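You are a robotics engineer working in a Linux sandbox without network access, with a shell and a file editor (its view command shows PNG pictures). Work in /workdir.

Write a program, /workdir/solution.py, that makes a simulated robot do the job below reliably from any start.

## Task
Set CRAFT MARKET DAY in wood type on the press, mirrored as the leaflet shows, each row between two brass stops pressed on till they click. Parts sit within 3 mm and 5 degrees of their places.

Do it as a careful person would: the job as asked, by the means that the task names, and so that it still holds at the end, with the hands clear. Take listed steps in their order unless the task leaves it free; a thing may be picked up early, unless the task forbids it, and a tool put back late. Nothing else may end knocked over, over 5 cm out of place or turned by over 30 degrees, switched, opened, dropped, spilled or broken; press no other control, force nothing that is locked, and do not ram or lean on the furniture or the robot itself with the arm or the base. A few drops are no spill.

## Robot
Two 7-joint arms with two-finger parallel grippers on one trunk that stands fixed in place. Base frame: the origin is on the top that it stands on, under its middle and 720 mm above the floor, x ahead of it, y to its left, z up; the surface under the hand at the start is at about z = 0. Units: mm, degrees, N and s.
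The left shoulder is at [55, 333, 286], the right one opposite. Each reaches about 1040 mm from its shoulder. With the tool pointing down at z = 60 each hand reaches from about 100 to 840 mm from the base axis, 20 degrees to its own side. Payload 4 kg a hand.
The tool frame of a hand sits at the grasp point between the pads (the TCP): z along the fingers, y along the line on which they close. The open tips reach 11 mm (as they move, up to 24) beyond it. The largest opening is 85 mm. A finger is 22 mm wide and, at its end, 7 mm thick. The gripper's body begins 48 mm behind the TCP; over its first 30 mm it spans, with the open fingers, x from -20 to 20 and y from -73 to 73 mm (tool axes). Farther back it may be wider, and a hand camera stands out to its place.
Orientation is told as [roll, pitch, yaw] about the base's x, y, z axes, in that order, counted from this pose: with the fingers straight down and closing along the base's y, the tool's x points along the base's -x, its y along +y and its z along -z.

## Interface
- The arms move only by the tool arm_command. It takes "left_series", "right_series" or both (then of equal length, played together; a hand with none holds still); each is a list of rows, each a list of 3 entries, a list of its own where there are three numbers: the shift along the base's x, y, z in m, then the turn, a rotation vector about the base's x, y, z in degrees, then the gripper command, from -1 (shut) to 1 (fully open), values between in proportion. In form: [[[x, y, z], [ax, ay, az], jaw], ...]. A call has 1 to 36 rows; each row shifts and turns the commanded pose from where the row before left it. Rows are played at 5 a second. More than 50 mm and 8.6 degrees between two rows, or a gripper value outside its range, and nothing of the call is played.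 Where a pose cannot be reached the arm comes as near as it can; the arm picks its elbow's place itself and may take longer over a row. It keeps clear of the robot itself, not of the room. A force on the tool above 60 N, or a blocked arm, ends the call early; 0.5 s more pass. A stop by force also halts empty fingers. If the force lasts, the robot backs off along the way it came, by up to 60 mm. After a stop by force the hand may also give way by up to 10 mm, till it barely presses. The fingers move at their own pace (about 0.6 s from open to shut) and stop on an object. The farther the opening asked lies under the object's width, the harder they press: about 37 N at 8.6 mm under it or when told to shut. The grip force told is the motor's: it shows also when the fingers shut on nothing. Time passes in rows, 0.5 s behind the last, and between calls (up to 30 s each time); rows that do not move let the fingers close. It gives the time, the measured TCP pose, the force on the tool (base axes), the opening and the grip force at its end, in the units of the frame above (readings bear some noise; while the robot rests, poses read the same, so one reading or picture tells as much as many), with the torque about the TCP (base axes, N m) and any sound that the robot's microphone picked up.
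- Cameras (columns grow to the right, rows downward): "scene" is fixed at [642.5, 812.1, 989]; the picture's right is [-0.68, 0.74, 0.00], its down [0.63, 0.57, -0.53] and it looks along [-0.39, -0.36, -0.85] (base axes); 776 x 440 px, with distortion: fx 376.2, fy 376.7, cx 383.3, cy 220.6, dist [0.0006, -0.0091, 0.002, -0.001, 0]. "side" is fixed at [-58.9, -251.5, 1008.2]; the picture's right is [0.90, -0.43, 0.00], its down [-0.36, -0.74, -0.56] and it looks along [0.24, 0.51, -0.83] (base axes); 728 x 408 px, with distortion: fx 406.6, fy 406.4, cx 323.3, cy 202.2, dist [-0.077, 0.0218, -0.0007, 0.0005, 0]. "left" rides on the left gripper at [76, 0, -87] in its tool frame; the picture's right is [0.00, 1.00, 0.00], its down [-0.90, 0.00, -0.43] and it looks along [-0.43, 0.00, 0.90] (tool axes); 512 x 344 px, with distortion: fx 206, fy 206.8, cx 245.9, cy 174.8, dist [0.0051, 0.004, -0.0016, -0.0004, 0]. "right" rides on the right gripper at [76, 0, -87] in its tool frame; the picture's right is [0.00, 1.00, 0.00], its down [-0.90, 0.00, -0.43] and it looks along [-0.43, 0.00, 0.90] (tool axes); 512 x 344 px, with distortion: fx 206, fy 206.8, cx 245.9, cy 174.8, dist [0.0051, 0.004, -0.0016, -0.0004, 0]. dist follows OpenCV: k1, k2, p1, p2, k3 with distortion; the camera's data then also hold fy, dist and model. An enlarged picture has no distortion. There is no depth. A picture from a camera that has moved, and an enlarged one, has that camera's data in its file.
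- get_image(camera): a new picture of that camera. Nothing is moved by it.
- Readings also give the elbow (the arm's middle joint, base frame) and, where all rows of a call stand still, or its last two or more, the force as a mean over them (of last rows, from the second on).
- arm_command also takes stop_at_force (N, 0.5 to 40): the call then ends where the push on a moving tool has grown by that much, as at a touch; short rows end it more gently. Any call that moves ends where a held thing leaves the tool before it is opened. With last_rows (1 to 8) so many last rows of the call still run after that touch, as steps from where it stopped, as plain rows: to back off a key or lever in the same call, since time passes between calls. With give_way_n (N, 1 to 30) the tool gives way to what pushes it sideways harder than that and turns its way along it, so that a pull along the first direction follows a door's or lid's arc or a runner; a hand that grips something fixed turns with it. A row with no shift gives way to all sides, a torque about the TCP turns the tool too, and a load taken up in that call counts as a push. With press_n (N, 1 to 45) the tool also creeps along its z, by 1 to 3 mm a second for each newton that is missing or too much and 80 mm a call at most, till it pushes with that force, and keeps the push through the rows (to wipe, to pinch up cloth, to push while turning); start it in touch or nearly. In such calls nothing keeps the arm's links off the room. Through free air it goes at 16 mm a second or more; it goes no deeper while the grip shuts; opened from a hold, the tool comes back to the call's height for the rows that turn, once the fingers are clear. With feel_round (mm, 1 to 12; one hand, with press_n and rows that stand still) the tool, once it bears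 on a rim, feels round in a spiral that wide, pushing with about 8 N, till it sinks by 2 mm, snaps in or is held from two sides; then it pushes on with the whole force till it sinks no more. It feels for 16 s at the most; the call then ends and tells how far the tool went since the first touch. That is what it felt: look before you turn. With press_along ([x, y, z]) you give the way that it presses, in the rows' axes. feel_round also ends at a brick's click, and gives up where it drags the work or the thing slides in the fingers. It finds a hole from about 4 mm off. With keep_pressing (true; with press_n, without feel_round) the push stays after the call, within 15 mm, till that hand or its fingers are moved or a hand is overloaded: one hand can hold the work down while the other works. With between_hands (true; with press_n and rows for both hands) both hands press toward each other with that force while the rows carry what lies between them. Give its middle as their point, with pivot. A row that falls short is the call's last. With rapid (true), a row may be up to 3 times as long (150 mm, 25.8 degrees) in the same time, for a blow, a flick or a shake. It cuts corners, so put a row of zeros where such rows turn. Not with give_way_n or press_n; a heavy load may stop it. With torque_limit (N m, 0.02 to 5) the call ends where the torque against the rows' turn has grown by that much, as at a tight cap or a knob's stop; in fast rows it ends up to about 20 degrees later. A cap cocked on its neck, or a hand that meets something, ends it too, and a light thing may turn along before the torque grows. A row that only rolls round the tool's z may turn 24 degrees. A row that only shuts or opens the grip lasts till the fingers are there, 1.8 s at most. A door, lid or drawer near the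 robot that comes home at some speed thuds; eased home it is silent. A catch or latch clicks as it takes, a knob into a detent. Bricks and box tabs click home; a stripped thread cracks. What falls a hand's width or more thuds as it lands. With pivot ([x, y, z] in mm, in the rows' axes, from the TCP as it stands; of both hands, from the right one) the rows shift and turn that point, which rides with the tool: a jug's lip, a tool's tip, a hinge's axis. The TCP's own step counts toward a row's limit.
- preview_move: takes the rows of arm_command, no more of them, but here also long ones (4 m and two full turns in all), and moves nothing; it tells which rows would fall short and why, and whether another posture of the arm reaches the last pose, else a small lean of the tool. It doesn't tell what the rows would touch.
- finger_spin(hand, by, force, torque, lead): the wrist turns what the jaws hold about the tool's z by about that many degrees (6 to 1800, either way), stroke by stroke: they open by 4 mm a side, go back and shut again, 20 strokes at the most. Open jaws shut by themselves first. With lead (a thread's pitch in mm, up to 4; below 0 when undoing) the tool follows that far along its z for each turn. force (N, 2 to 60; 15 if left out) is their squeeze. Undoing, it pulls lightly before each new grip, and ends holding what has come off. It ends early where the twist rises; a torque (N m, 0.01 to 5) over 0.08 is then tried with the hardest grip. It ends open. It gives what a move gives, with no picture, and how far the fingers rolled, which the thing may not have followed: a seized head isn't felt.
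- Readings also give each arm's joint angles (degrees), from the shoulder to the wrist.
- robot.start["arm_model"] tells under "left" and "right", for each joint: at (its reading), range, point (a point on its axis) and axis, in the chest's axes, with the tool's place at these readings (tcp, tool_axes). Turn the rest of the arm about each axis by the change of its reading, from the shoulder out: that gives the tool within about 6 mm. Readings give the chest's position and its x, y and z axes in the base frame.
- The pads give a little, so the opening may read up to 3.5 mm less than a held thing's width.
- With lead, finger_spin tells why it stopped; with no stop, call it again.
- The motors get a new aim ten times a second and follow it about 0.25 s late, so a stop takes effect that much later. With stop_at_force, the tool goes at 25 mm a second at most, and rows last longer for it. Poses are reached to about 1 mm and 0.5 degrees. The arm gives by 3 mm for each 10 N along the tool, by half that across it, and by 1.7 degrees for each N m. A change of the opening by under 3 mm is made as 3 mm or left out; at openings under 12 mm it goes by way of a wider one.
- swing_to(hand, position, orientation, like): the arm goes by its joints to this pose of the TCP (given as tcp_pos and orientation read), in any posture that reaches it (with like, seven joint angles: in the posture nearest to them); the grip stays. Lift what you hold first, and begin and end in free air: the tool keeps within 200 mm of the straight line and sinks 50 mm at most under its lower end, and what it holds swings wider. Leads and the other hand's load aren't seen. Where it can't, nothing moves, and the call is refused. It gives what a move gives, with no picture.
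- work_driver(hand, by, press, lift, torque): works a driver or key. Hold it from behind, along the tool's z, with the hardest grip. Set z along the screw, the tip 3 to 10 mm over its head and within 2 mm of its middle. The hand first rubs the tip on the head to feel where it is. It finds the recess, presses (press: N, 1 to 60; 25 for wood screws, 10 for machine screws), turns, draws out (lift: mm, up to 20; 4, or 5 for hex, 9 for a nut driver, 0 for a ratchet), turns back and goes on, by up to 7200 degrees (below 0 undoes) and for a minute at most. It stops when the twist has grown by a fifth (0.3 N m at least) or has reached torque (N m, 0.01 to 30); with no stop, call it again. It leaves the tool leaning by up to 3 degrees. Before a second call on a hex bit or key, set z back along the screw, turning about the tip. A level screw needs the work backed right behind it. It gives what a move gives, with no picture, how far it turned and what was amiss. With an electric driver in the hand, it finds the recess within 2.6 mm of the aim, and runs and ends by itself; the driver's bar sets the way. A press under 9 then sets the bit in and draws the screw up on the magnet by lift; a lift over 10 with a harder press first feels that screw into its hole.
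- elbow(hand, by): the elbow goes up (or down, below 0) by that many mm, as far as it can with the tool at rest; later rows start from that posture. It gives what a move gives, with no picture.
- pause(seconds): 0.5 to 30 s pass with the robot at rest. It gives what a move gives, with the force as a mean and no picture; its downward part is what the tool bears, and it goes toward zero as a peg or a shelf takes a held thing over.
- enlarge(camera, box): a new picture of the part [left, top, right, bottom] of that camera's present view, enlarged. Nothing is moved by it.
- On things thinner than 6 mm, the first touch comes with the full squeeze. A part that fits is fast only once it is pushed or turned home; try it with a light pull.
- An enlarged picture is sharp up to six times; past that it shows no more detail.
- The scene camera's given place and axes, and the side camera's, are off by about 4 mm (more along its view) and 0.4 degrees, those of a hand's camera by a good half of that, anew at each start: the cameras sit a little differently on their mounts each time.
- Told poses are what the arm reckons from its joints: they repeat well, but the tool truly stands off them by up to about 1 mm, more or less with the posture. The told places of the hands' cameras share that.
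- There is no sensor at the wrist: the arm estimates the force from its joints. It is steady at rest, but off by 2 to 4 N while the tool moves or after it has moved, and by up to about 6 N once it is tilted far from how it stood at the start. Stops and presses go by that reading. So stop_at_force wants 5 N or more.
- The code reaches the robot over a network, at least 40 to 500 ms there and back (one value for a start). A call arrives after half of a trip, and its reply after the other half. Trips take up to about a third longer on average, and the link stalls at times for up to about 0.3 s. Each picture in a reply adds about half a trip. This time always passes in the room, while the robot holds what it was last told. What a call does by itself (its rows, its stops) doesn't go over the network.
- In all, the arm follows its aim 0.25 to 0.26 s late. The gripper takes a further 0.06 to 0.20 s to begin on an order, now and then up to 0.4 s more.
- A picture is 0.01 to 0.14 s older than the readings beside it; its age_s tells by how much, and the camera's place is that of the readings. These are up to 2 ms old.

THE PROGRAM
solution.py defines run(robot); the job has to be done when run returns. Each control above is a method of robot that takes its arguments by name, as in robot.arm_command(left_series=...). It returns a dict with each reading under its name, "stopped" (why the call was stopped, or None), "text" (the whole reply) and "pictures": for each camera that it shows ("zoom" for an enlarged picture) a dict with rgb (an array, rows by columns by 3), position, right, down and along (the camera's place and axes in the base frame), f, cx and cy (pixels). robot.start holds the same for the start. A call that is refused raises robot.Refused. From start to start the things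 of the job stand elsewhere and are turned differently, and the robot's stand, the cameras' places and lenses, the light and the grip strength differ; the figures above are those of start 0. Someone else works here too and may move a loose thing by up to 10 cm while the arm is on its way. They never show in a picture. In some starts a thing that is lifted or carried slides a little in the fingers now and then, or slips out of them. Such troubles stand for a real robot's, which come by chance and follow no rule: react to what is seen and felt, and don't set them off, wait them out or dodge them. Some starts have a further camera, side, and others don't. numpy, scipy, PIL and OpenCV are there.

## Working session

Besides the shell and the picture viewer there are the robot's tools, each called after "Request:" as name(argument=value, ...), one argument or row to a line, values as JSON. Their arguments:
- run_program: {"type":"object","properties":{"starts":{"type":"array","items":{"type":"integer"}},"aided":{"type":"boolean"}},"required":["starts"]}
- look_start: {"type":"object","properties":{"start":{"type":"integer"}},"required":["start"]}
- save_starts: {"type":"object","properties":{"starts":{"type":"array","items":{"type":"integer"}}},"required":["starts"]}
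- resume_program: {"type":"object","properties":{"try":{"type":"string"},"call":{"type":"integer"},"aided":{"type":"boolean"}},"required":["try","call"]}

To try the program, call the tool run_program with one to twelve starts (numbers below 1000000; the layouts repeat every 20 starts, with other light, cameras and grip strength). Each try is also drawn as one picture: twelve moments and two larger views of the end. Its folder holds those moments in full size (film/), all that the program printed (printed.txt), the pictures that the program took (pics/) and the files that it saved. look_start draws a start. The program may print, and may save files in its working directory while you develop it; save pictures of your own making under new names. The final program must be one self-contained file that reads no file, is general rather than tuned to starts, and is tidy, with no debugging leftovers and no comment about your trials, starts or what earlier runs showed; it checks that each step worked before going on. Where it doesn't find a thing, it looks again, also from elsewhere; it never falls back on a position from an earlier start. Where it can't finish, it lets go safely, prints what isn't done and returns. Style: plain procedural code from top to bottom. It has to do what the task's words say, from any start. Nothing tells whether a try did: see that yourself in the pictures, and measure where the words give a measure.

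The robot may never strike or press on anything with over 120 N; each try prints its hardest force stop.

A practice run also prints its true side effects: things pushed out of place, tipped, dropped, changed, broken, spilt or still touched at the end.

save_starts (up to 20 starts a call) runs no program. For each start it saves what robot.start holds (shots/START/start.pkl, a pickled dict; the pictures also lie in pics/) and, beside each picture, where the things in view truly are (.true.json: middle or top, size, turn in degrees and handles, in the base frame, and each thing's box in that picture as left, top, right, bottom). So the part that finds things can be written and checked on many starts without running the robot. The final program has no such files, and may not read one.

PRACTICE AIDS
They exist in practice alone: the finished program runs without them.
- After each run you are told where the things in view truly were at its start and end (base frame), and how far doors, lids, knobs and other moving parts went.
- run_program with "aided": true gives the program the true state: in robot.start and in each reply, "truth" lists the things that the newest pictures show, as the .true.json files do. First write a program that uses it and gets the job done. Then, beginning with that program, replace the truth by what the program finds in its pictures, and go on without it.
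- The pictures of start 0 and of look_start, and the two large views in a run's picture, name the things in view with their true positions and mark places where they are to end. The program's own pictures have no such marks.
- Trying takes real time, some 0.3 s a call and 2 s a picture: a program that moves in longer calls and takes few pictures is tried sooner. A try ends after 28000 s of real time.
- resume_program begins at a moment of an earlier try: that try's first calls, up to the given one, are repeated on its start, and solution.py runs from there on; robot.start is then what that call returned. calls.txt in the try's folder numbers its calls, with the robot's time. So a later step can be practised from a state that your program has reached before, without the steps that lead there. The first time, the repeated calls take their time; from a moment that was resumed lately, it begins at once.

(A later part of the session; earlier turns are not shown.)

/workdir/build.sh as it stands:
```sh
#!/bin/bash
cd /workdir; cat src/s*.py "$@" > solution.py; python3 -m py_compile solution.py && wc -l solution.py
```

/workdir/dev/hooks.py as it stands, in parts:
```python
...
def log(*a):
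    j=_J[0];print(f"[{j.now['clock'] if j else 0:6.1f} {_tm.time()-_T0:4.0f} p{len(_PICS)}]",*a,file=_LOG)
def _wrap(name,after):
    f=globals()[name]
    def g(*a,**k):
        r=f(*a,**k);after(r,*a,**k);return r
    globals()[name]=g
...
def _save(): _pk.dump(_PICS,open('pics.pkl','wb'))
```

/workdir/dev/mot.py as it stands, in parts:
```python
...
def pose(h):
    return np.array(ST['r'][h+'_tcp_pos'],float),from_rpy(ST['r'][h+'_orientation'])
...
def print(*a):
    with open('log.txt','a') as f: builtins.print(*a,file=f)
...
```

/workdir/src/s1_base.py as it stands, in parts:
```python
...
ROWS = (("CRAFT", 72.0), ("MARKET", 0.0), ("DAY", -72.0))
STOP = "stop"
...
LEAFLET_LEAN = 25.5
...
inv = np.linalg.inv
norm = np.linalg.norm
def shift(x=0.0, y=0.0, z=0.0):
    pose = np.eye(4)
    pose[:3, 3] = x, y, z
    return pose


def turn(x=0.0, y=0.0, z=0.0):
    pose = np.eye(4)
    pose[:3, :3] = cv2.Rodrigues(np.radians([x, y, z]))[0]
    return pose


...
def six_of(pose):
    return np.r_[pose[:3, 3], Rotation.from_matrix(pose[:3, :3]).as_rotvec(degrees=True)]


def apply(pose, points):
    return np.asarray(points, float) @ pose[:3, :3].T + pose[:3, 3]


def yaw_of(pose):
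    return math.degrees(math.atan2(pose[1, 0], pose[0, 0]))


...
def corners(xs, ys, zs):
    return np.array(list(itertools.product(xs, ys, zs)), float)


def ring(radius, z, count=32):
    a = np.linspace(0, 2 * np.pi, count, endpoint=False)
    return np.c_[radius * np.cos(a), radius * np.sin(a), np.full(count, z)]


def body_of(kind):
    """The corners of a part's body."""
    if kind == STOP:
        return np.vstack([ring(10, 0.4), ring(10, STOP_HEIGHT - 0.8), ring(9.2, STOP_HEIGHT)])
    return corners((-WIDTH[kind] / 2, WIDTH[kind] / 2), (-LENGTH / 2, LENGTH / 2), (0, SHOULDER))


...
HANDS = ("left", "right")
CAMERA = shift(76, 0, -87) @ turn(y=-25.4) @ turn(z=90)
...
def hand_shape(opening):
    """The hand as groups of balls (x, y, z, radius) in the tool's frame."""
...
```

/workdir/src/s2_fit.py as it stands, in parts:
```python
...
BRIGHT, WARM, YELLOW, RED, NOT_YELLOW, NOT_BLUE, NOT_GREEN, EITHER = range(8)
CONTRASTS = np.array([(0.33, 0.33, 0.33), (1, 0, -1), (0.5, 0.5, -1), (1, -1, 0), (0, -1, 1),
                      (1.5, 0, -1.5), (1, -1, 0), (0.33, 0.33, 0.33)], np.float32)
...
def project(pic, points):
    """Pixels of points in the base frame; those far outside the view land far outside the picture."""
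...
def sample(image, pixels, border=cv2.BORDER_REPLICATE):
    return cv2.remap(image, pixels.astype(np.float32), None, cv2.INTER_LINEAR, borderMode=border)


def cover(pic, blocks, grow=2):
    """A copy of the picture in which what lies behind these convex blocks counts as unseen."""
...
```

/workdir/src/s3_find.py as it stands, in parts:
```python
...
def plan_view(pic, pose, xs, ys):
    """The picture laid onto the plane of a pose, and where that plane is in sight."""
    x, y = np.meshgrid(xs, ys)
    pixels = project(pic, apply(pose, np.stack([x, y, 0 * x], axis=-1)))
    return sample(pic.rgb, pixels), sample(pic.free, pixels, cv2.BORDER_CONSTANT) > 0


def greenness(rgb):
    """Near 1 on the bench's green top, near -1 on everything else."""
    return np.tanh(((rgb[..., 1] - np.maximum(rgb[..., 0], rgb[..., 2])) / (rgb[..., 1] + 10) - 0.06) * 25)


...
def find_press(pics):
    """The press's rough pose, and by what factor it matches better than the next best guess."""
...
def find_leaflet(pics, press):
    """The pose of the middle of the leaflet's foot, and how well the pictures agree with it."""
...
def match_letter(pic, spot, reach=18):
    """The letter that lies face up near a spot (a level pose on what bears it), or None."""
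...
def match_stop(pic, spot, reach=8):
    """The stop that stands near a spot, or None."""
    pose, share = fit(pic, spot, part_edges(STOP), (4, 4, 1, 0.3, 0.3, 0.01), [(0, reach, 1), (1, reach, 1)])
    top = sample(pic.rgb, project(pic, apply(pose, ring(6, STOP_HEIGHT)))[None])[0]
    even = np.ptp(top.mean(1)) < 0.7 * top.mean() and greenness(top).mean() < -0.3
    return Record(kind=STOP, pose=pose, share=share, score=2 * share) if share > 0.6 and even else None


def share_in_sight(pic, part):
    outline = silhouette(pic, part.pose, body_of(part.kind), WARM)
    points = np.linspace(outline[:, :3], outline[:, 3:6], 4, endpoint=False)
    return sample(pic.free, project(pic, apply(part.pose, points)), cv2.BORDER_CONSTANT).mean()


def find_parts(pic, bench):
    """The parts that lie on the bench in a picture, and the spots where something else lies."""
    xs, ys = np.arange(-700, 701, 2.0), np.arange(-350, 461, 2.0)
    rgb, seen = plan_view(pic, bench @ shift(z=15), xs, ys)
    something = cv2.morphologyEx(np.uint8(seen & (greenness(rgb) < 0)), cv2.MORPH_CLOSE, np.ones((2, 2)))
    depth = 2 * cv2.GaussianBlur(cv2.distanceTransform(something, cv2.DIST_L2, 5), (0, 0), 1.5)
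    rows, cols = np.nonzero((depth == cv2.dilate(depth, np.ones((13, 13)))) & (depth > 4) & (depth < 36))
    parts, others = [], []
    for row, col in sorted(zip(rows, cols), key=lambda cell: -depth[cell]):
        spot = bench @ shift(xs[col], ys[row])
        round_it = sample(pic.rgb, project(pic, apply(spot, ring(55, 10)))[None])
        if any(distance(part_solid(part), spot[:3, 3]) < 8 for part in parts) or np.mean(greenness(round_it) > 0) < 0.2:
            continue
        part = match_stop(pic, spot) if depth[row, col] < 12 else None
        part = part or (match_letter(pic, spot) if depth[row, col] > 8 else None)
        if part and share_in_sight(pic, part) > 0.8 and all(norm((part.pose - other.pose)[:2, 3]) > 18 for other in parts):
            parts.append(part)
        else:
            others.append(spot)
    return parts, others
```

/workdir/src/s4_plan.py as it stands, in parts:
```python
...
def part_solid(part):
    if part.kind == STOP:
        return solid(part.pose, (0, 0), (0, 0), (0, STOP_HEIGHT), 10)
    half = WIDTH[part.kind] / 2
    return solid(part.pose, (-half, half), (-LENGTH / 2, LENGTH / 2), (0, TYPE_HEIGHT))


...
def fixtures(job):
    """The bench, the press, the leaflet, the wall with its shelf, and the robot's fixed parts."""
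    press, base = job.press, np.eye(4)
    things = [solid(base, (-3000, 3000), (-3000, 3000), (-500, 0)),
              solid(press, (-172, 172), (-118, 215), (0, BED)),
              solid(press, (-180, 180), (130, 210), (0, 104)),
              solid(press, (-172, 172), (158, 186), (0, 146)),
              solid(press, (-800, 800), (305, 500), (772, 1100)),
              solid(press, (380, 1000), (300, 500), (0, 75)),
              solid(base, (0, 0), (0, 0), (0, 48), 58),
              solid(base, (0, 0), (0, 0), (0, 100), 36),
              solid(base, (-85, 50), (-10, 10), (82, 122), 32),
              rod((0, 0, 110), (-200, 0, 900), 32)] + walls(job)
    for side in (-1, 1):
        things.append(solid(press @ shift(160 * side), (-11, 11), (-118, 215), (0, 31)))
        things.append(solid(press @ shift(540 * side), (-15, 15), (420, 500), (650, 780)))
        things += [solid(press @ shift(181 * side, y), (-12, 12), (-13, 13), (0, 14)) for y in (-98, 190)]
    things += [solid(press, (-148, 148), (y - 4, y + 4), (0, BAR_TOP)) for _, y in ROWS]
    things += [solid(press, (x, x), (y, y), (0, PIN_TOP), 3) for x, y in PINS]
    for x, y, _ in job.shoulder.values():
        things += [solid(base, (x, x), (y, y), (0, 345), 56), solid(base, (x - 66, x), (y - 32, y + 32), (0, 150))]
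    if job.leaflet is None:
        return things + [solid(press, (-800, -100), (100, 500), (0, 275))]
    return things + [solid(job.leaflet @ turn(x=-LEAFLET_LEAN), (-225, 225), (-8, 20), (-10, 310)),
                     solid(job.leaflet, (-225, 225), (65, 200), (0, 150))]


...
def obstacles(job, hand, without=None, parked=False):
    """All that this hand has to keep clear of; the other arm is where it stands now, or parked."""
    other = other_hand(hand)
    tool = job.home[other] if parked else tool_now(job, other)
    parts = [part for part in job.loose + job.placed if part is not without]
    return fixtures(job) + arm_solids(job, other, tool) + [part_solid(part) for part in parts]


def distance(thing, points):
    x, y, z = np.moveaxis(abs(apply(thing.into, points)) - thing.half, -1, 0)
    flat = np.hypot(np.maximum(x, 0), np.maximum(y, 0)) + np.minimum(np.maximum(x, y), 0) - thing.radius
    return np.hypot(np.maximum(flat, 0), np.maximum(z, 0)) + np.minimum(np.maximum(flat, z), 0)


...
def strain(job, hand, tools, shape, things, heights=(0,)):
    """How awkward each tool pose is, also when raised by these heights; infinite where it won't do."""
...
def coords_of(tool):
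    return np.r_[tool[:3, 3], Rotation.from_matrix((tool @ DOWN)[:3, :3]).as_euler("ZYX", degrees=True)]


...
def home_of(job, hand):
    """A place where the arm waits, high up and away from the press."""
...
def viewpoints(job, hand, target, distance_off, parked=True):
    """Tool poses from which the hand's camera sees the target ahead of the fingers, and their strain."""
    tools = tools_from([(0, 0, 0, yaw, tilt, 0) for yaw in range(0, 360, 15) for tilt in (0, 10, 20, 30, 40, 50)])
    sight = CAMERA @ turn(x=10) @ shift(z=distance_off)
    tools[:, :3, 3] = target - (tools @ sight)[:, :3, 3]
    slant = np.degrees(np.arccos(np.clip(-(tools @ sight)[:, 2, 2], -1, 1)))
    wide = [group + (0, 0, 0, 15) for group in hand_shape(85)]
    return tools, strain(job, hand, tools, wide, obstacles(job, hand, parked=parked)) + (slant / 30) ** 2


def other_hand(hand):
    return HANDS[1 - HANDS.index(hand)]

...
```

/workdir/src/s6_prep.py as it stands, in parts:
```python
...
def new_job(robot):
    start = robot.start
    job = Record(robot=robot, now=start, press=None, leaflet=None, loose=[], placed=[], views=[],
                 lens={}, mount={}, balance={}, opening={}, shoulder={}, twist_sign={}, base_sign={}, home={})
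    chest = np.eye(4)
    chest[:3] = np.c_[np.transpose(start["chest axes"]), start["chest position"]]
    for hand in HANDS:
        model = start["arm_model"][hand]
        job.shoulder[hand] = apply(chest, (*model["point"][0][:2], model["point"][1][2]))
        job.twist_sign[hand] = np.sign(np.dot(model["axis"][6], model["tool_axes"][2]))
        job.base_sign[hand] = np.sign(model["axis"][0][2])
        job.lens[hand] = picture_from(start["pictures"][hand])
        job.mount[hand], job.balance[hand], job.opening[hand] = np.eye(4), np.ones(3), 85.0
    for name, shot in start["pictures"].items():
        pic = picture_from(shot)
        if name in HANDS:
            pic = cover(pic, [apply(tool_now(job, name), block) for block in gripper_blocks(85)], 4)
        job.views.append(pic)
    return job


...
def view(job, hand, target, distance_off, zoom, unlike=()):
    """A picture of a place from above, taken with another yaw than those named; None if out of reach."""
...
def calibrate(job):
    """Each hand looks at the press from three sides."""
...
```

View /workdir/dev/a.png

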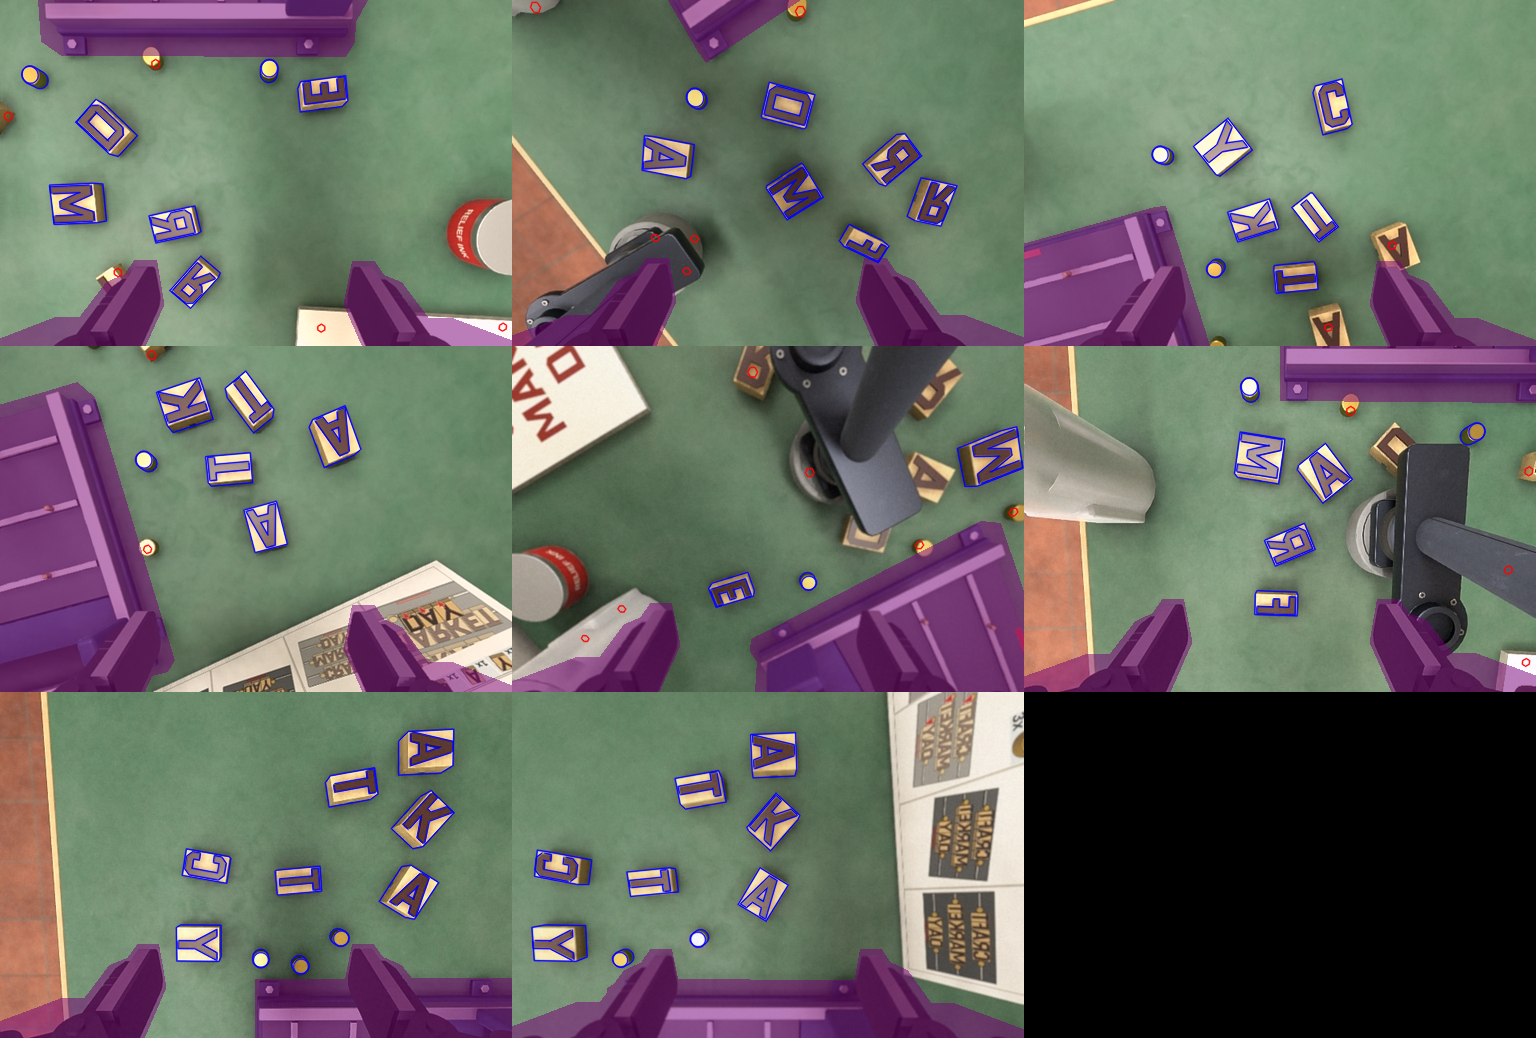

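View /workdir/start0/pics/000_scene.png

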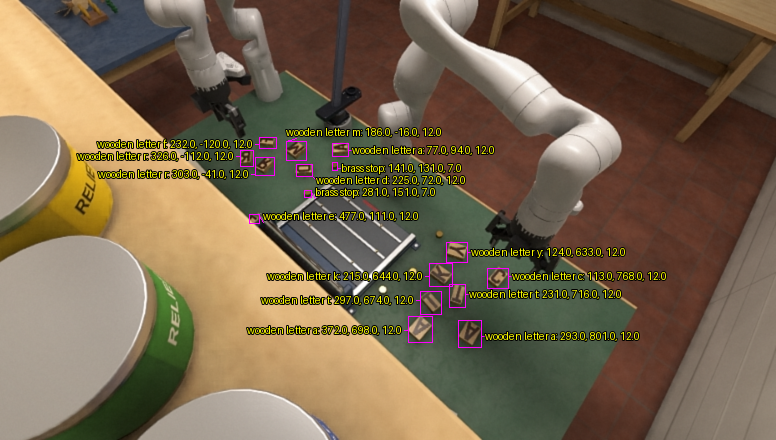

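```bash
cd /workdir && python3 - <<'E'
import re
p='src/s3_find.py';s=open(p).read()
a=s.index('def find_parts')
s=s[:a]+'''def find_parts(pic, bench, known):
    """The parts that lie on the bench beside the known blocks, and the spots where something else lies."""
    xs, ys = np.arange(-700, 701, 2.0), np.arange(-350, 461, 2.0)
    rgb, seen = plan_view(cover(pic, known, 1), bench @ shift(z=15), xs, ys)
    something = cv2.morphologyEx(np.uint8(seen & (greenness(rgb) < 0)), cv2.MORPH_CLOSE, np.ones((2, 2)))
    depth = 2 * cv2.GaussianBlur(cv2.distanceTransform(something, cv2.DIST_L2, 5), (0, 0), 1.5)
    warmth = cv2.blur(np.float32(rgb @ CONTRASTS[WARM] > 25), (7, 7))
    rows, cols = np.nonzero((depth == cv2.dilate(depth, np.ones((13, 13)))) & (depth > 4) & (depth < 36))
    parts, others = [], []
    for row, col in sorted(zip(rows, cols), key=lambda cell: -depth[cell]):
        spot = bench @ shift(xs[col], ys[row])
        round_it = sample(pic.rgb, project(pic, apply(spot, ring(55, 10)))[None])
        if any(distance(part_solid(part), spot[:3, 3]) < 8 for part in parts) or np.mean(greenness(round_it) > 0) < 0.2:
            continue
        part = match_stop(pic, spot) if depth[row, col] < 13 else None
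        part = part or (match_letter(pic, spot) if depth[row, col] > 8 else None)
        if part and share_in_sight(pic, part) > 0.8 and all(apart(part.pose, other.pose) > 18 for other in parts):
            parts.append(part)
        elif warmth[row, col] > 0.4:
            others.append(spot[:3, 3])
    return parts, others


'''
open(p,'w').write(s)
p='src/s1_base.py';s=open(p).read()
s=s.replace('''def yaw_of(pose):''','''def apart(a, b):
    """The level distance between two poses."""
    return norm((a - b)[:2, 3])


def yaw_of(pose):''')
open(p,'w').write(s)
p='src/s4_plan.py';s=open(p).read()
s=s.replace('for y in (-98, 190)]','for y in (-98, 133)]')
s=s.replace('''    wide = [group + (0, 0, 0, 15) for group in hand_shape(85)]
    return tools, strain(job, hand, tools, wide, obstacles(job, hand, parked=parked)) + (slant / 30) ** 2
''','''    wide = [group + (0, 0, 0, 15) for group in hand_shape(85)]
    things = obstacles(job, hand, parked=parked)
    rays = np.linspace(target + (0, 0, 50), (tools @ CAMERA)[:, :3, 3], 12)
    hidden = np.min([distance(thing, rays).min(0) for thing in fixtures(job)[1:]], axis=0)
    return tools, strain(job, hand, tools, wide, things) + (slant / 30) ** 2 + 2 * np.clip(1 - hidden / 30, 0, 2)
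''')
open(p,'w').write(s)
E
cat > src/s7_track.py <<'E'
# ---------------------------------------------------------------- keeping track of the parts

SURVEY = ((330, 110), (330, -120), (0, -200), (-340, -120), (-340, 70))
NEEDED = [STOP] * 6 + [kind for word, _ in ROWS for kind in word]


def known_blocks(job):
    blocks = [apply(job.press, corners((-172, 172), (-118, 215), (0, 28))),
              apply(job.press, corners((-178, 178), (130, 210), (0, 140))),
              apply(job.leaflet @ turn(x=-LEAFLET_LEAN), corners((-220, 220), (0, 5), (0, 305)))]
    return blocks + [apply(part.pose, body_of(part.kind)) for part in job.placed]


def is_gone(pic, part):
    """Whether the picture shows bare bench where the part should be."""
    pixels = project(pic, apply(part.pose, 0.6 * body_of(part.kind) + (0, 0, 4)))[None]
    seen = sample(pic.free, pixels, cv2.BORDER_CONSTANT) > 0
    return np.mean(seen & (greenness(sample(pic.rgb, pixels)) > 0)) > 0.4


def take_in(job, pic):
    """Brings the list of loose parts up to date with a picture; gives the parts that it shows."""
    parts, spots = find_parts(pic, job.press, known_blocks(job))
    for part in parts:
        part.range = norm(apply(inv(pic.pose), part.pose[:3, 3])) / part.share ** 2
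        same = [old for old in job.loose if apart(old.pose, part.pose) < 18]
        if len(same) == 1 and same[0].kind == part.kind and same[0].range < part.range and apart(same[0].pose, part.pose) < 5:
            continue
        job.loose = [old for old in job.loose if apart(old.pose, part.pose) >= 18] + [part]
    for old in list(job.loose):
        if all(apart(old.pose, part.pose) >= 18 for part in parts) and is_gone(pic, old):
            job.loose = [part for part in job.loose if part is not old]
            job.hints.insert(0, old.pose[:3, 3])
    job.hints = [spot for spot in job.hints + spots
                 if all(distance(part_solid(part), spot) > 15 for part in job.loose)]
    return parts


def missing(job):
    kinds = list(NEEDED)
    for part in job.placed + job.loose:
        if part.kind in kinds:
            kinds.remove(part.kind)
    return kinds


def scan(job, target, distance_off):
    """Looks at a place on the bench from a side from which it has not been scanned yet."""
    unlike = [yaw for place, yaw in job.scans if norm(place - target) < 90]
    costs = {hand: viewpoints(job, hand, target, distance_off)[1].min() + norm(target - job.shoulder[hand]) / 400
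             for hand in HANDS}
    for hand in sorted(HANDS, key=costs.get):
        pic = view(job, hand, target, distance_off, 1.3, unlike)
        if pic is not None:
            job.scans.append((target, coords_of(pic.tool)[3]))
            job.views.append(pic)
            take_in(job, pic)
            return pic
    return None


def search(job, kinds, tries):
    """Scans the likely places, then the whole bench, till no part of these kinds is missing."""
    everywhere = itertools.cycle(SURVEY + ((-480, 20), (500, 0), (250, -230), (-250, -230)))
    for attempt in range(tries):
        if not set(kinds) & set(missing(job)):
            break
        if job.hints and attempt % 3 < 2:
            target = np.r_[job.hints[0][:2], 20]
            job.hints = [spot for spot in job.hints if norm(spot - target) > 70]
            scan(job, target, 260)
        else:
            scan(job, apply(job.press, (*next(everywhere), 20)), 320)


def survey(job):
    for x, y in SURVEY:
        scan(job, apply(job.press, (x, y, 20)), 320)
    job.leaflet, _ = find_leaflet(job.views, job.press)
    search(job, NEEDED, 6)


E
sed -i 's/loose=\[\], placed=\[\], views=\[\],/loose=[], placed=[], views=[], hints=[], scans=[],/' src/s6_prep.py
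cat > dev/x2.py <<'E'
def _state(job):
    return {k:v for k,v in vars(job).items() if k not in('robot','views','lens')}
def run(robot):
    try:
        job=new_job(robot)
        job.press,r=find_press(job.views);job.leaflet,q=find_leaflet(job.views,job.press)
        for hand in HANDS: job.home[hand]=home_of(job,hand)
        log('press',six_of(job.press),r,q,[coords_of(h) for h in job.home.values()])
        calibrate(job)
        log('cal',six_of(job.press),[six_of(m) for m in job.mount.values()],job.balance)
        l0=job.leaflet
        _wrap('scan',lambda r,job,t,d:log('scan',apply(inv(job.press),t).round(),r is not None,missing(job),len(job.loose),[apply(inv(job.press),h)[:2].round().tolist() for h in job.hints]))
        survey(job)
        print('missing',missing(job),len(job.loose),len(_PICS),six_of(inv(l0)@job.leaflet).round(),job.now['clock'])
        st=_state(job);st['now']={k:v for k,v in job.now.items() if k not in('pictures','truth')}
        _pk.dump(st,open('job.pkl','wb'))
    except Exception: print(_tb.format_exc())
    _save()
E
./build.sh dev/hooks.py dev/x2.py
```

```text
1051 solution.py
```

Request:
run_program(
  starts=[0,1,2,3,4,5,6,7,16,18],
)

```text
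start 0: the program ran to its end; ended at 82 s after 44 calls; force stops 0; side effects: none; picture: runs/013_start0/film.png
truly, at the start (base frame, mm): wooden letter c middle [113.0, 768.0, 12.0], turned -91.0 degrees; wooden letter r middle [326.0, -112.0, 12.0], turned 138.0 degrees; wooden letter a middle [372.0, 698.0, 12.0], turned -90.0 degrees; wooden letter f middle [232.0, -120.0, 12.0], turned -146.0 degrees; wooden letter t middle [231.0, 716.0, 12.0], turned -67.0 degrees; wooden letter m middle [186.0, -16.0, 12.0], turned -87.0 degrees; wooden letter a middle [293.0, 801.0, 12.0], turned -82.0 degrees; wooden letter r middle [303.0, -41.0, 12.0], turned -77.0 degrees; wooden letter k middle [215.0, 644.0, 12.0], turned 3.0 degrees; wooden letter e middle [477.0, 111.0, 12.0], turned -82.0 degrees; wooden letter t middle [297.0, 674.0, 12.0], turned 170.0 degrees; wooden letter d middle [225.0, 72.0, 12.0], turned -134.0 degrees; wooden letter a middle [77.0, 94.0, 12.0], turned -131.0 degrees; wooden letter y middle [124.0, 633.0, 12.0], turned 23.0 degrees; brass stop middle [141.0, 131.0, 7.0], turned -114.0 degrees; brass stop middle [281.0, 151.0, 7.0], turned -92.0 degrees
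truly, at the end (base frame, mm): wooden letter c middle [113.0, 768.0, 12.0], turned -91.0 degrees; wooden letter r middle [326.0, -112.0, 12.0], turned 138.0 degrees; wooden letter a middle [372.0, 698.0, 12.0], turned -90.0 degrees; wooden letter f middle [232.0, -120.0, 12.0], turned -146.0 degrees; wooden letter t middle [231.0, 716.0, 12.0], turned -67.0 degrees; wooden letter m middle [186.0, -16.0, 12.0], turned -87.0 degrees; wooden letter a middle [293.0, 801.0, 12.0], turned -82.0 degrees; wooden letter r middle [303.0, -41.0, 12.0], turned -77.0 degrees; wooden letter k middle [215.0, 644.0, 12.0], turned 3.0 degrees; wooden letter e middle [477.0, 111.0, 12.0], turned -82.0 degrees; wooden letter t middle [297.0, 674.0, 12.0], turned 170.0 degrees; wooden letter d middle [225.0, 72.0, 12.0], turned -134.0 degrees; wooden letter a middle [77.0, 94.0, 12.0], turned -131.0 degrees; wooden letter y middle [124.0, 633.0, 12.0], turned 23.0 degrees; brass stop middle [141.0, 131.0, 7.0], turned -114.0 degrees; brass stop middle [281.0, 151.0, 7.0], turned -92.0 degrees
missing [] 20 11 [ 6. -3.  0.  0.  0.  1.] 81.7

start 1: the program ran to its end; ended at 83 s after 46 calls; force stops 0; side effects: none; picture: runs/013_start1/film.png
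truly, at the start (base frame, mm): wooden letter c middle [31.0, 657.0, 12.0], turned -109.0 degrees; wooden letter r middle [241.0, -167.0, 12.0], turned -57.0 degrees; wooden letter a middle [309.0, 669.0, 12.0], turned -62.0 degrees; wooden letter f middle [115.0, -161.0, 12.0], turned -93.0 degrees; wooden letter t middle [31.0, 565.0, 12.0], turned -101.0 degrees; wooden letter m middle [72.0, -93.0, 12.0], turned -65.0 degrees; wooden letter a middle [326.0, 753.0, 12.0], turned -90.0 degrees; wooden letter r middle [297.0, -90.0, 12.0], turned 156.0 degrees; wooden letter k middle [230.0, 693.0, 12.0], turned -70.0 degrees; wooden letter e middle [446.0, 66.0, 12.0], turned -129.0 degrees; wooden letter t middle [312.0, 589.0, 12.0], turned -127.0 degrees; wooden letter d middle [214.0, -9.0, 12.0], turned -83.0 degrees; wooden letter a middle [107.0, 38.0, 12.0], turned -97.0 degrees; wooden letter y middle [131.0, 607.0, 12.0], turned -85.0 degrees; brass stop middle [179.0, 82.0, 7.0], turned -104.0 degrees; brass stop middle [226.0, 93.0, 7.0], turned -93.0 degrees
truly, at the end (base frame, mm): wooden letter c middle [31.0, 657.0, 12.0], turned -109.0 degrees; wooden letter r middle [241.0, -167.0, 12.0], turned -57.0 degrees; wooden letter a middle [309.0, 669.0, 12.0], turned -62.0 degrees; wooden letter f middle [115.0, -161.0, 12.0], turned -93.0 degrees; wooden letter t middle [31.0, 565.0, 12.0], turned -101.0 degrees; wooden letter m middle [72.0, -93.0, 12.0], turned -65.0 degrees; wooden letter a middle [326.0, 753.0, 12.0], turned -90.0 degrees; wooden letter r middle [297.0, -90.0, 12.0], turned 156.0 degrees; wooden letter k middle [230.0, 693.0, 12.0], turned -70.0 degrees; wooden letter e middle [446.0, 66.0, 12.0], turned -129.0 degrees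; wooden letter t middle [312.0, 589.0, 12.0], turned -127.0 degrees; wooden letter d middle [214.0, -9.0, 12.0], turned -83.0 degrees; wooden letter a middle [107.0, 38.0, 12.0], turned -97.0 degrees; wooden letter y middle [131.0, 607.0, 12.0], turned -85.0 degrees; brass stop middle [179.0, 82.0, 7.0], turned -104.0 degrees; brass stop middle [226.0, 93.0, 7.0], turned -93.0 degrees
missing [] 20 11 [-1. -2.  0.  0.  0.  1.] 83.0

start 2: the program ran to its end; ended at 83 s after 44 calls; force stops 0; side effects: none; picture: runs/013_start2/film.png
truly, at the start (base frame, mm): wooden letter c middle [91.0, 731.0, 12.0], turned 137.0 degrees; wooden letter r middle [373.0, -133.0, 12.0], turned -91.0 degrees; wooden letter a middle [360.0, 608.0, 12.0], turned -83.0 degrees; wooden letter f middle [235.0, -93.0, 12.0], turned -119.0 degrees; wooden letter t middle [92.0, 614.0, 12.0], turned -70.0 degrees; wooden letter m middle [119.0, 52.0, 12.0], turned -90.0 degrees; wooden letter a middle [319.0, 799.0, 12.0], turned -103.0 degrees; wooden letter r middle [258.0, 1.0, 12.0], turned -25.0 degrees; wooden letter k middle [296.0, 715.0, 12.0], turned -125.0 degrees; wooden letter e middle [369.0, -9.0, 12.0], turned -58.0 degrees; wooden letter t middle [268.0, 635.0, 12.0], turned -90.0 degrees; wooden letter d middle [408.0, 117.0, 12.0], turned -70.0 degrees; wooden letter a middle [194.0, 76.0, 12.0], turned -107.0 degrees; wooden letter y middle [193.0, 624.0, 12.0], turned -57.0 degrees; brass stop middle [136.0, 146.0, 7.0], turned -147.0 degrees; brass stop middle [260.0, 117.0, 7.0], turned -83.0 degrees
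truly, at the end (base frame, mm): wooden letter c middle [91.0, 731.0, 12.0], turned 137.0 degrees; wooden letter r middle [373.0, -133.0, 12.0], turned -91.0 degrees; wooden letter a middle [360.0, 608.0, 12.0], turned -83.0 degrees; wooden letter f middle [235.0, -93.0, 12.0], turned -119.0 degrees; wooden letter t middle [92.0, 614.0, 12.0], turned -70.0 degrees; wooden letter m middle [119.0, 52.0, 12.0], turned -90.0 degrees; wooden letter a middle [319.0, 799.0, 12.0], turned -103.0 degrees; wooden letter r middle [258.0, 1.0, 12.0], turned -25.0 degrees; wooden letter k middle [296.0, 715.0, 12.0], turned -125.0 degrees; wooden letter e middle [369.0, -9.0, 12.0], turned -58.0 degrees; wooden letter t middle [268.0, 635.0, 12.0], turned -90.0 degrees; wooden letter d middle [408.0, 117.0, 12.0], turned -70.0 degrees; wooden letter a middle [194.0, 76.0, 12.0], turned -107.0 degrees; wooden letter y middle [193.0, 624.0, 12.0], turned -57.0 degrees; brass stop middle [136.0, 146.0, 7.0], turned -147.0 degrees; brass stop middle [260.0, 117.0, 7.0], turned -83.0 degrees
missing [] 20 11 [-5. -4.  0.  0.  0.  0.] 82.7

start 3: the program ran to its end; ended at 82 s after 44 calls; force stops 0; side effects: none; picture: runs/013_start3/film.png
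truly, at the start (base frame, mm): wooden letter c middle [187.0, 831.0, 12.0], turned 133.0 degrees; wooden letter r middle [415.0, -60.0, 12.0], turned -89.0 degrees; wooden letter a middle [363.0, 664.0, 12.0], turned -93.0 degrees; wooden letter f middle [341.0, -124.0, 12.0], turned -124.0 degrees; wooden letter t middle [220.0, 704.0, 12.0], turned -59.0 degrees; wooden letter m middle [95.0, 77.0, 12.0], turned -106.0 degrees; wooden letter a middle [390.0, 795.0, 12.0], turned -99.0 degrees; wooden letter r middle [274.0, -30.0, 12.0], turned -69.0 degrees; wooden letter k middle [299.0, 763.0, 12.0], turned -101.0 degrees; wooden letter e middle [420.0, 56.0, 12.0], turned -123.0 degrees; wooden letter t middle [256.0, 636.0, 12.0], turned -67.0 degrees; wooden letter d middle [197.0, 115.0, 12.0], turned -108.0 degrees; wooden letter a middle [199.0, 51.0, 12.0], turned -102.0 degrees; wooden letter y middle [126.0, 565.0, 12.0], turned -110.0 degrees; brass stop middle [132.0, 193.0, 7.0], turned -87.0 degrees; brass stop middle [289.0, 149.0, 7.0], turned -83.0 degrees
truly, at the end (base frame, mm): wooden letter c middle [187.0, 831.0, 12.0], turned 133.0 degrees; wooden letter r middle [415.0, -60.0, 12.0], turned -89.0 degrees; wooden letter a middle [363.0, 664.0, 12.0], turned -93.0 degrees; wooden letter f middle [341.0, -124.0, 12.0], turned -124.0 degrees; wooden letter t middle [220.0, 704.0, 12.0], turned -59.0 degrees; wooden letter m middle [95.0, 77.0, 12.0], turned -106.0 degrees; wooden letter a middle [390.0, 795.0, 12.0], turned -99.0 degrees; wooden letter r middle [274.0, -30.0, 12.0], turned -69.0 degrees; wooden letter k middle [299.0, 763.0, 12.0], turned -101.0 degrees; wooden letter e middle [420.0, 56.0, 12.0], turned -123.0 degrees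; wooden letter t middle [256.0, 636.0, 12.0], turned -67.0 degrees; wooden letter d middle [197.0, 115.0, 12.0], turned -108.0 degrees; wooden letter a middle [199.0, 51.0, 12.0], turned -102.0 degrees; wooden letter y middle [126.0, 565.0, 12.0], turned -110.0 degrees; brass stop middle [132.0, 193.0, 7.0], turned -87.0 degrees; brass stop middle [289.0, 149.0, 7.0], turned -83.0 degrees
missing [] 20 11 [-9.  5.  0.  0.  0. -0.] 81.8

start 4: the program ran to its end; ended at 93 s after 50 calls; force stops 0; side effects: none; picture: runs/013_start4/film.png
truly, at the start (base frame, mm): wooden letter c middle [61.0, 766.0, 12.0], turned -161.0 degrees; wooden letter r middle [366.0, -29.0, 12.0], turned -68.0 degrees; wooden letter a middle [371.0, 670.0, 12.0], turned -106.0 degrees; wooden letter f middle [229.0, -57.0, 12.0], turned -60.0 degrees; wooden letter t middle [250.0, 702.0, 12.0], turned 127.0 degrees; wooden letter m middle [122.0, -41.0, 12.0], turned -66.0 degrees; wooden letter a middle [256.0, 810.0, 12.0], turned 43.0 degrees; wooden letter r middle [242.0, 45.0, 12.0], turned -167.0 degrees; wooden letter k middle [346.0, 734.0, 12.0], turned -80.0 degrees; wooden letter e middle [426.0, 40.0, 12.0], turned 15.0 degrees; wooden letter t middle [211.0, 637.0, 12.0], turned -95.0 degrees; wooden letter d middle [405.0, 116.0, 12.0], turned -74.0 degrees; wooden letter a middle [120.0, 64.0, 12.0], turned 119.0 degrees; wooden letter y middle [101.0, 615.0, 12.0], turned -95.0 degrees; brass stop middle [179.0, 124.0, 7.0], turned -74.0 degrees; brass stop middle [276.0, 109.0, 7.0], turned -123.0 degrees
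truly, at the end (base frame, mm): wooden letter c middle [61.0, 766.0, 12.0], turned -161.0 degrees; wooden letter r middle [366.0, -29.0, 12.0], turned -68.0 degrees; wooden letter a middle [371.0, 670.0, 12.0], turned -106.0 degrees; wooden letter f middle [229.0, -57.0, 12.0], turned -60.0 degrees; wooden letter t middle [250.0, 702.0, 12.0], turned 127.0 degrees; wooden letter m middle [122.0, -41.0, 12.0], turned -66.0 degrees; wooden letter a middle [256.0, 810.0, 12.0], turned 43.0 degrees; wooden letter r middle [242.0, 45.0, 12.0], turned -167.0 degrees; wooden letter k middle [346.0, 734.0, 12.0], turned -80.0 degrees; wooden letter e middle [426.0, 40.0, 12.0], turned 15.0 degrees; wooden letter t middle [211.0, 637.0, 12.0], turned -95.0 degrees; wooden letter d middle [405.0, 116.0, 12.0], turned -74.0 degrees; wooden letter a middle [120.0, 64.0, 12.0], turned 119.0 degrees; wooden letter y middle [101.0, 615.0, 12.0], turned -95.0 degrees; brass stop middle [179.0, 124.0, 7.0], turned -74.0 degrees; brass stop middle [276.0, 109.0, 7.0], turned -123.0 degrees
missing [] 20 13 [ 2. -0.  0.  0.  0.  0.] 93.0

start 5: the program ran to its end; ended at 88 s after 53 calls; force stops 0; side effects: none; picture: runs/013_start5/film.png
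truly, at the start (base frame, mm): wooden letter c middle [174.0, 763.0, 12.0], turned -53.0 degrees; wooden letter r middle [306.0, -113.0, 12.0], turned -40.0 degrees; wooden letter a middle [377.0, 640.0, 12.0], turned -110.0 degrees; wooden letter f middle [223.0, -198.0, 12.0], turned -73.0 degrees; wooden letter t middle [54.0, 654.0, 12.0], turned -95.0 degrees; wooden letter m middle [134.0, -60.0, 12.0], turned -101.0 degrees; wooden letter a middle [266.0, 772.0, 12.0], turned -54.0 degrees; wooden letter r middle [224.0, -109.0, 12.0], turned -111.0 degrees; wooden letter k middle [274.0, 697.0, 12.0], turned -66.0 degrees; wooden letter e middle [413.0, -5.0, 12.0], turned -80.0 degrees; wooden letter t middle [156.0, 582.0, 12.0], turned -72.0 degrees; wooden letter d middle [247.0, 31.0, 12.0], turned -109.0 degrees; wooden letter a middle [126.0, 4.0, 12.0], turned -85.0 degrees; wooden letter y middle [17.0, 531.0, 12.0], turned -86.0 degrees; brass stop middle [144.0, 68.0, 7.0], turned -156.0 degrees; brass stop middle [211.0, 92.0, 7.0], turned -80.0 degrees
truly, at the end (base frame, mm): wooden letter c middle [174.0, 763.0, 12.0], turned -53.0 degrees; wooden letter r middle [306.0, -113.0, 12.0], turned -40.0 degrees; wooden letter a middle [377.0, 640.0, 12.0], turned -110.0 degrees; wooden letter f middle [223.0, -198.0, 12.0], turned -73.0 degrees; wooden letter t middle [54.0, 654.0, 12.0], turned -95.0 degrees; wooden letter m middle [134.0, -60.0, 12.0], turned -101.0 degrees; wooden letter a middle [266.0, 772.0, 12.0], turned -54.0 degrees; wooden letter r middle [224.0, -109.0, 12.0], turned -111.0 degrees; wooden letter k middle [274.0, 697.0, 12.0], turned -66.0 degrees; wooden letter e middle [413.0, -5.0, 12.0], turned -80.0 degrees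; wooden letter t middle [156.0, 582.0, 12.0], turned -72.0 degrees; wooden letter d middle [247.0, 31.0, 12.0], turned -109.0 degrees; wooden letter a middle [126.0, 4.0, 12.0], turned -85.0 degrees; wooden letter y middle [17.0, 531.0, 12.0], turned -86.0 degrees; brass stop middle [144.0, 68.0, 7.0], turned -156.0 degrees; brass stop middle [211.0, 92.0, 7.0], turned -80.0 degrees
missing [] 20 13 [-5.  0.  0.  0.  0. -0.] 87.5

start 6: the program ran to its end; ended at 96 s after 59 calls; force stops 0; side effects: none; picture: runs/013_start6/film.png
truly, at the start (base frame, mm): wooden letter c middle [184.0, 101.0, 12.0], turned -78.0 degrees; wooden letter r middle [332.0, -833.0, 12.0], turned -90.0 degrees; wooden letter a middle [361.0, -16.0, 12.0], turned -67.0 degrees; wooden letter f middle [200.0, -856.0, 12.0], turned -106.0 degrees; wooden letter t middle [241.0, 5.0, 12.0], turned -109.0 degrees; wooden letter m middle [124.0, -716.0, 12.0], turned -63.0 degrees; wooden letter a middle [292.0, 135.0, 12.0], turned -87.0 degrees; wooden letter r middle [242.0, -736.0, 12.0], turned -117.0 degrees; wooden letter k middle [213.0, -52.0, 12.0], turned -89.0 degrees; wooden letter e middle [319.0, -655.0, 12.0], turned -103.0 degrees; wooden letter t middle [325.0, -130.0, 12.0], turned -80.0 degrees; wooden letter d middle [391.0, -603.0, 12.0], turned -95.0 degrees; wooden letter a middle [110.0, -617.0, 12.0], turned -97.0 degrees; wooden letter y middle [101.0, -192.0, 12.0], turned -60.0 degrees; brass stop middle [120.0, -565.0, 7.0], turned -105.0 degrees; brass stop middle [224.0, -582.0, 7.0], turned -78.0 degrees
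truly, at the end (base frame, mm): wooden letter c middle [184.0, 101.0, 12.0], turned -78.0 degrees; wooden letter r middle [332.0, -833.0, 12.0], turned -90.0 degrees; wooden letter a middle [361.0, -16.0, 12.0], turned -67.0 degrees; wooden letter f middle [200.0, -856.0, 12.0], turned -106.0 degrees; wooden letter t middle [241.0, 5.0, 12.0], turned -109.0 degrees; wooden letter m middle [124.0, -716.0, 12.0], turned -63.0 degrees; wooden letter a middle [292.0, 135.0, 12.0], turned -87.0 degrees; wooden letter r middle [242.0, -736.0, 12.0], turned -117.0 degrees; wooden letter k middle [213.0, -52.0, 12.0], turned -89.0 degrees; wooden letter e middle [319.0, -655.0, 12.0], turned -103.0 degrees; wooden letter t middle [325.0, -130.0, 12.0], turned -80.0 degrees; wooden letter d middle [391.0, -603.0, 12.0], turned -95.0 degrees; wooden letter a middle [110.0, -617.0, 12.0], turned -97.0 degrees; wooden letter y middle [101.0, -192.0, 12.0], turned -60.0 degrees; brass stop middle [120.0, -565.0, 7.0], turned -105.0 degrees; brass stop middle [224.0, -582.0, 7.0], turned -78.0 degrees
missing [] 20 13 [0. 0. 0. 0. 0. 0.] 95.5

start 7: the program ran to its end; ended at 96 s after 54 calls; force stops 0; side effects: none; picture: runs/013_start7/film.png
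truly, at the start (base frame, mm): wooden letter c middle [278.0, 792.0, 12.0], turned -35.0 degrees; wooden letter r middle [252.0, -179.0, 12.0], turned -93.0 degrees; wooden letter a middle [331.0, 519.0, 12.0], turned -69.0 degrees; wooden letter f middle [234.0, -45.0, 12.0], turned -65.0 degrees; wooden letter t middle [175.0, 673.0, 12.0], turned -116.0 degrees; wooden letter m middle [143.0, -72.0, 12.0], turned -74.0 degrees; wooden letter a middle [328.0, 668.0, 12.0], turned -93.0 degrees; wooden letter r middle [347.0, -116.0, 12.0], turned -102.0 degrees; wooden letter k middle [251.0, 685.0, 12.0], turned -100.0 degrees; wooden letter e middle [383.0, -13.0, 12.0], turned -58.0 degrees; wooden letter t middle [168.0, 585.0, 12.0], turned -73.0 degrees; wooden letter d middle [201.0, 40.0, 12.0], turned -88.0 degrees; wooden letter a middle [98.0, 58.0, 12.0], turned -92.0 degrees; wooden letter y middle [77.0, 601.0, 12.0], turned -97.0 degrees; brass stop middle [78.0, 110.0, 7.0], turned -81.0 degrees; brass stop middle [256.0, 68.0, 7.0], turned -88.0 degrees
truly, at the end (base frame, mm): wooden letter c middle [278.0, 792.0, 12.0], turned -35.0 degrees; wooden letter r middle [252.0, -179.0, 12.0], turned -93.0 degrees; wooden letter a middle [331.0, 519.0, 12.0], turned -69.0 degrees; wooden letter f middle [234.0, -45.0, 12.0], turned -65.0 degrees; wooden letter t middle [175.0, 673.0, 12.0], turned -116.0 degrees; wooden letter m middle [143.0, -72.0, 12.0], turned -74.0 degrees; wooden letter a middle [328.0, 668.0, 12.0], turned -93.0 degrees; wooden letter r middle [347.0, -116.0, 12.0], turned -102.0 degrees; wooden letter k middle [251.0, 685.0, 12.0], turned -100.0 degrees; wooden letter e middle [383.0, -13.0, 12.0], turned -58.0 degrees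; wooden letter t middle [168.0, 585.0, 12.0], turned -73.0 degrees; wooden letter d middle [201.0, 40.0, 12.0], turned -88.0 degrees; wooden letter a middle [98.0, 58.0, 12.0], turned -92.0 degrees; wooden letter y middle [77.0, 601.0, 12.0], turned -97.0 degrees; brass stop middle [78.0, 110.0, 7.0], turned -81.0 degrees; brass stop middle [256.0, 68.0, 7.0], turned -88.0 degrees
missing [] 20 13 [-10.  -3.   0.   0.   0.  -0.] 95.8

start 16: the program ran to its end; ended at 169 s after 107 calls; force stops 0; side effects: none; picture: runs/013_start16/film.png
truly, at the start (base frame, mm): wooden letter c middle [686.0, 187.0, 12.0], turned 170.0 degrees; wooden letter r middle [-122.0, -30.0, 12.0], turned -143.0 degrees; wooden letter a middle [655.0, -56.0, 12.0], turned -121.0 degrees; wooden letter f middle [-84.0, 136.0, 12.0], turned 178.0 degrees; wooden letter t middle [777.0, 17.0, 12.0], turned -171.0 degrees; wooden letter m middle [88.0, 155.0, 12.0], turned 171.0 degrees; wooden letter a middle [816.0, -69.0, 12.0], turned -177.0 degrees; wooden letter r middle [-12.0, 120.0, 12.0], turned -157.0 degrees; wooden letter k middle [739.0, -69.0, 12.0], turned 48.0 degrees; wooden letter e middle [78.0, -185.0, 12.0], turned 168.0 degrees; wooden letter t middle [669.0, 78.0, 12.0], turned -175.0 degrees; wooden letter d middle [96.0, -5.0, 12.0], turned 138.0 degrees; wooden letter a middle [71.0, 80.0, 12.0], turned -51.0 degrees; wooden letter y middle [594.0, 199.0, 12.0], turned 179.0 degrees; brass stop middle [166.0, 167.0, 7.0], turned -164.0 degrees; brass stop middle [150.0, 51.0, 7.0], turned 180.0 degrees
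truly, at the end (base frame, mm): wooden letter c middle [686.0, 187.0, 12.0], turned 170.0 degrees; wooden letter r middle [-122.0, -30.0, 12.0], turned -143.0 degrees; wooden letter a middle [655.0, -56.0, 12.0], turned -121.0 degrees; wooden letter f middle [-84.0, 136.0, 12.0], turned 178.0 degrees; wooden letter t middle [777.0, 17.0, 12.0], turned -171.0 degrees; wooden letter m middle [88.0, 155.0, 12.0], turned 171.0 degrees; wooden letter a middle [816.0, -69.0, 12.0], turned -177.0 degrees; wooden letter r middle [-12.0, 120.0, 12.0], turned -157.0 degrees; wooden letter k middle [739.0, -69.0, 12.0], turned 48.0 degrees; wooden letter e middle [78.0, -185.0, 12.0], turned 168.0 degrees; wooden letter t middle [669.0, 78.0, 12.0], turned -175.0 degrees; wooden letter d middle [96.0, -5.0, 12.0], turned 138.0 degrees; wooden letter a middle [71.0, 80.0, 12.0], turned -51.0 degrees; wooden letter y middle [594.0, 199.0, 12.0], turned 179.0 degrees; brass stop middle [166.0, 167.0, 7.0], turned -164.0 degrees; brass stop middle [150.0, 51.0, 7.0], turned 180.0 degrees
missing ['R'] 19 15 [-0.  1.  0.  0.  0.  0.] 169.1

start 18: the program ran to its end; ended at 165 s after 99 calls; force stops 0; side effects: none; picture: runs/013_start18/film.png
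truly, at the start (base frame, mm): wooden letter c middle [817.0, 111.0, 12.0], turned 161.0 degrees; wooden letter r middle [-55.0, -101.0, 12.0], turned -163.0 degrees; wooden letter a middle [582.0, 19.0, 12.0], turned 176.0 degrees; wooden letter f middle [-123.0, 12.0, 12.0], turned 163.0 degrees; wooden letter t middle [745.0, 83.0, 12.0], turned -105.0 degrees; wooden letter m middle [-20.0, 187.0, 12.0], turned 165.0 degrees; wooden letter a middle [821.0, -61.0, 12.0], turned 161.0 degrees; wooden letter r middle [-33.0, 112.0, 12.0], turned 164.0 degrees; wooden letter k middle [753.0, 1.0, 12.0], turned 165.0 degrees; wooden letter e middle [40.0, -87.0, 12.0], turned 93.0 degrees; wooden letter t middle [593.0, 113.0, 12.0], turned -163.0 degrees; wooden letter d middle [126.0, -29.0, 12.0], turned 171.0 degrees; wooden letter a middle [62.0, 167.0, 12.0], turned -172.0 degrees; wooden letter y middle [633.0, 215.0, 12.0], turned 166.0 degrees; brass stop middle [138.0, 184.0, 7.0], turned 143.0 degrees; brass stop middle [140.0, -92.0, 7.0], turned -153.0 degrees
truly, at the end (base frame, mm): wooden letter c middle [817.0, 111.0, 12.0], turned 161.0 degrees; wooden letter r middle [-55.0, -101.0, 12.0], turned -163.0 degrees; wooden letter a middle [582.0, 19.0, 12.0], turned 176.0 degrees; wooden letter f middle [-123.0, 12.0, 12.0], turned 163.0 degrees; wooden letter t middle [745.0, 83.0, 12.0], turned -105.0 degrees; wooden letter m middle [-20.0, 187.0, 12.0], turned 165.0 degrees; wooden letter a middle [821.0, -61.0, 12.0], turned 161.0 degrees; wooden letter r middle [-33.0, 112.0, 12.0], turned 164.0 degrees; wooden letter k middle [753.0, 1.0, 12.0], turned 165.0 degrees; wooden letter e middle [40.0, -87.0, 12.0], turned 93.0 degrees; wooden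 letter t middle [593.0, 113.0, 12.0], turned -163.0 degrees; wooden letter d middle [126.0, -29.0, 12.0], turned 171.0 degrees; wooden letter a middle [62.0, 167.0, 12.0], turned -172.0 degrees; wooden letter y middle [633.0, 215.0, 12.0], turned 166.0 degrees; brass stop middle [138.0, 184.0, 7.0], turned 143.0 degrees; brass stop middle [140.0, -92.0, 7.0], turned -153.0 degrees
missing ['F'] 19 15 [-1. -0.  0.  0.  0. -0.] 164.8
```

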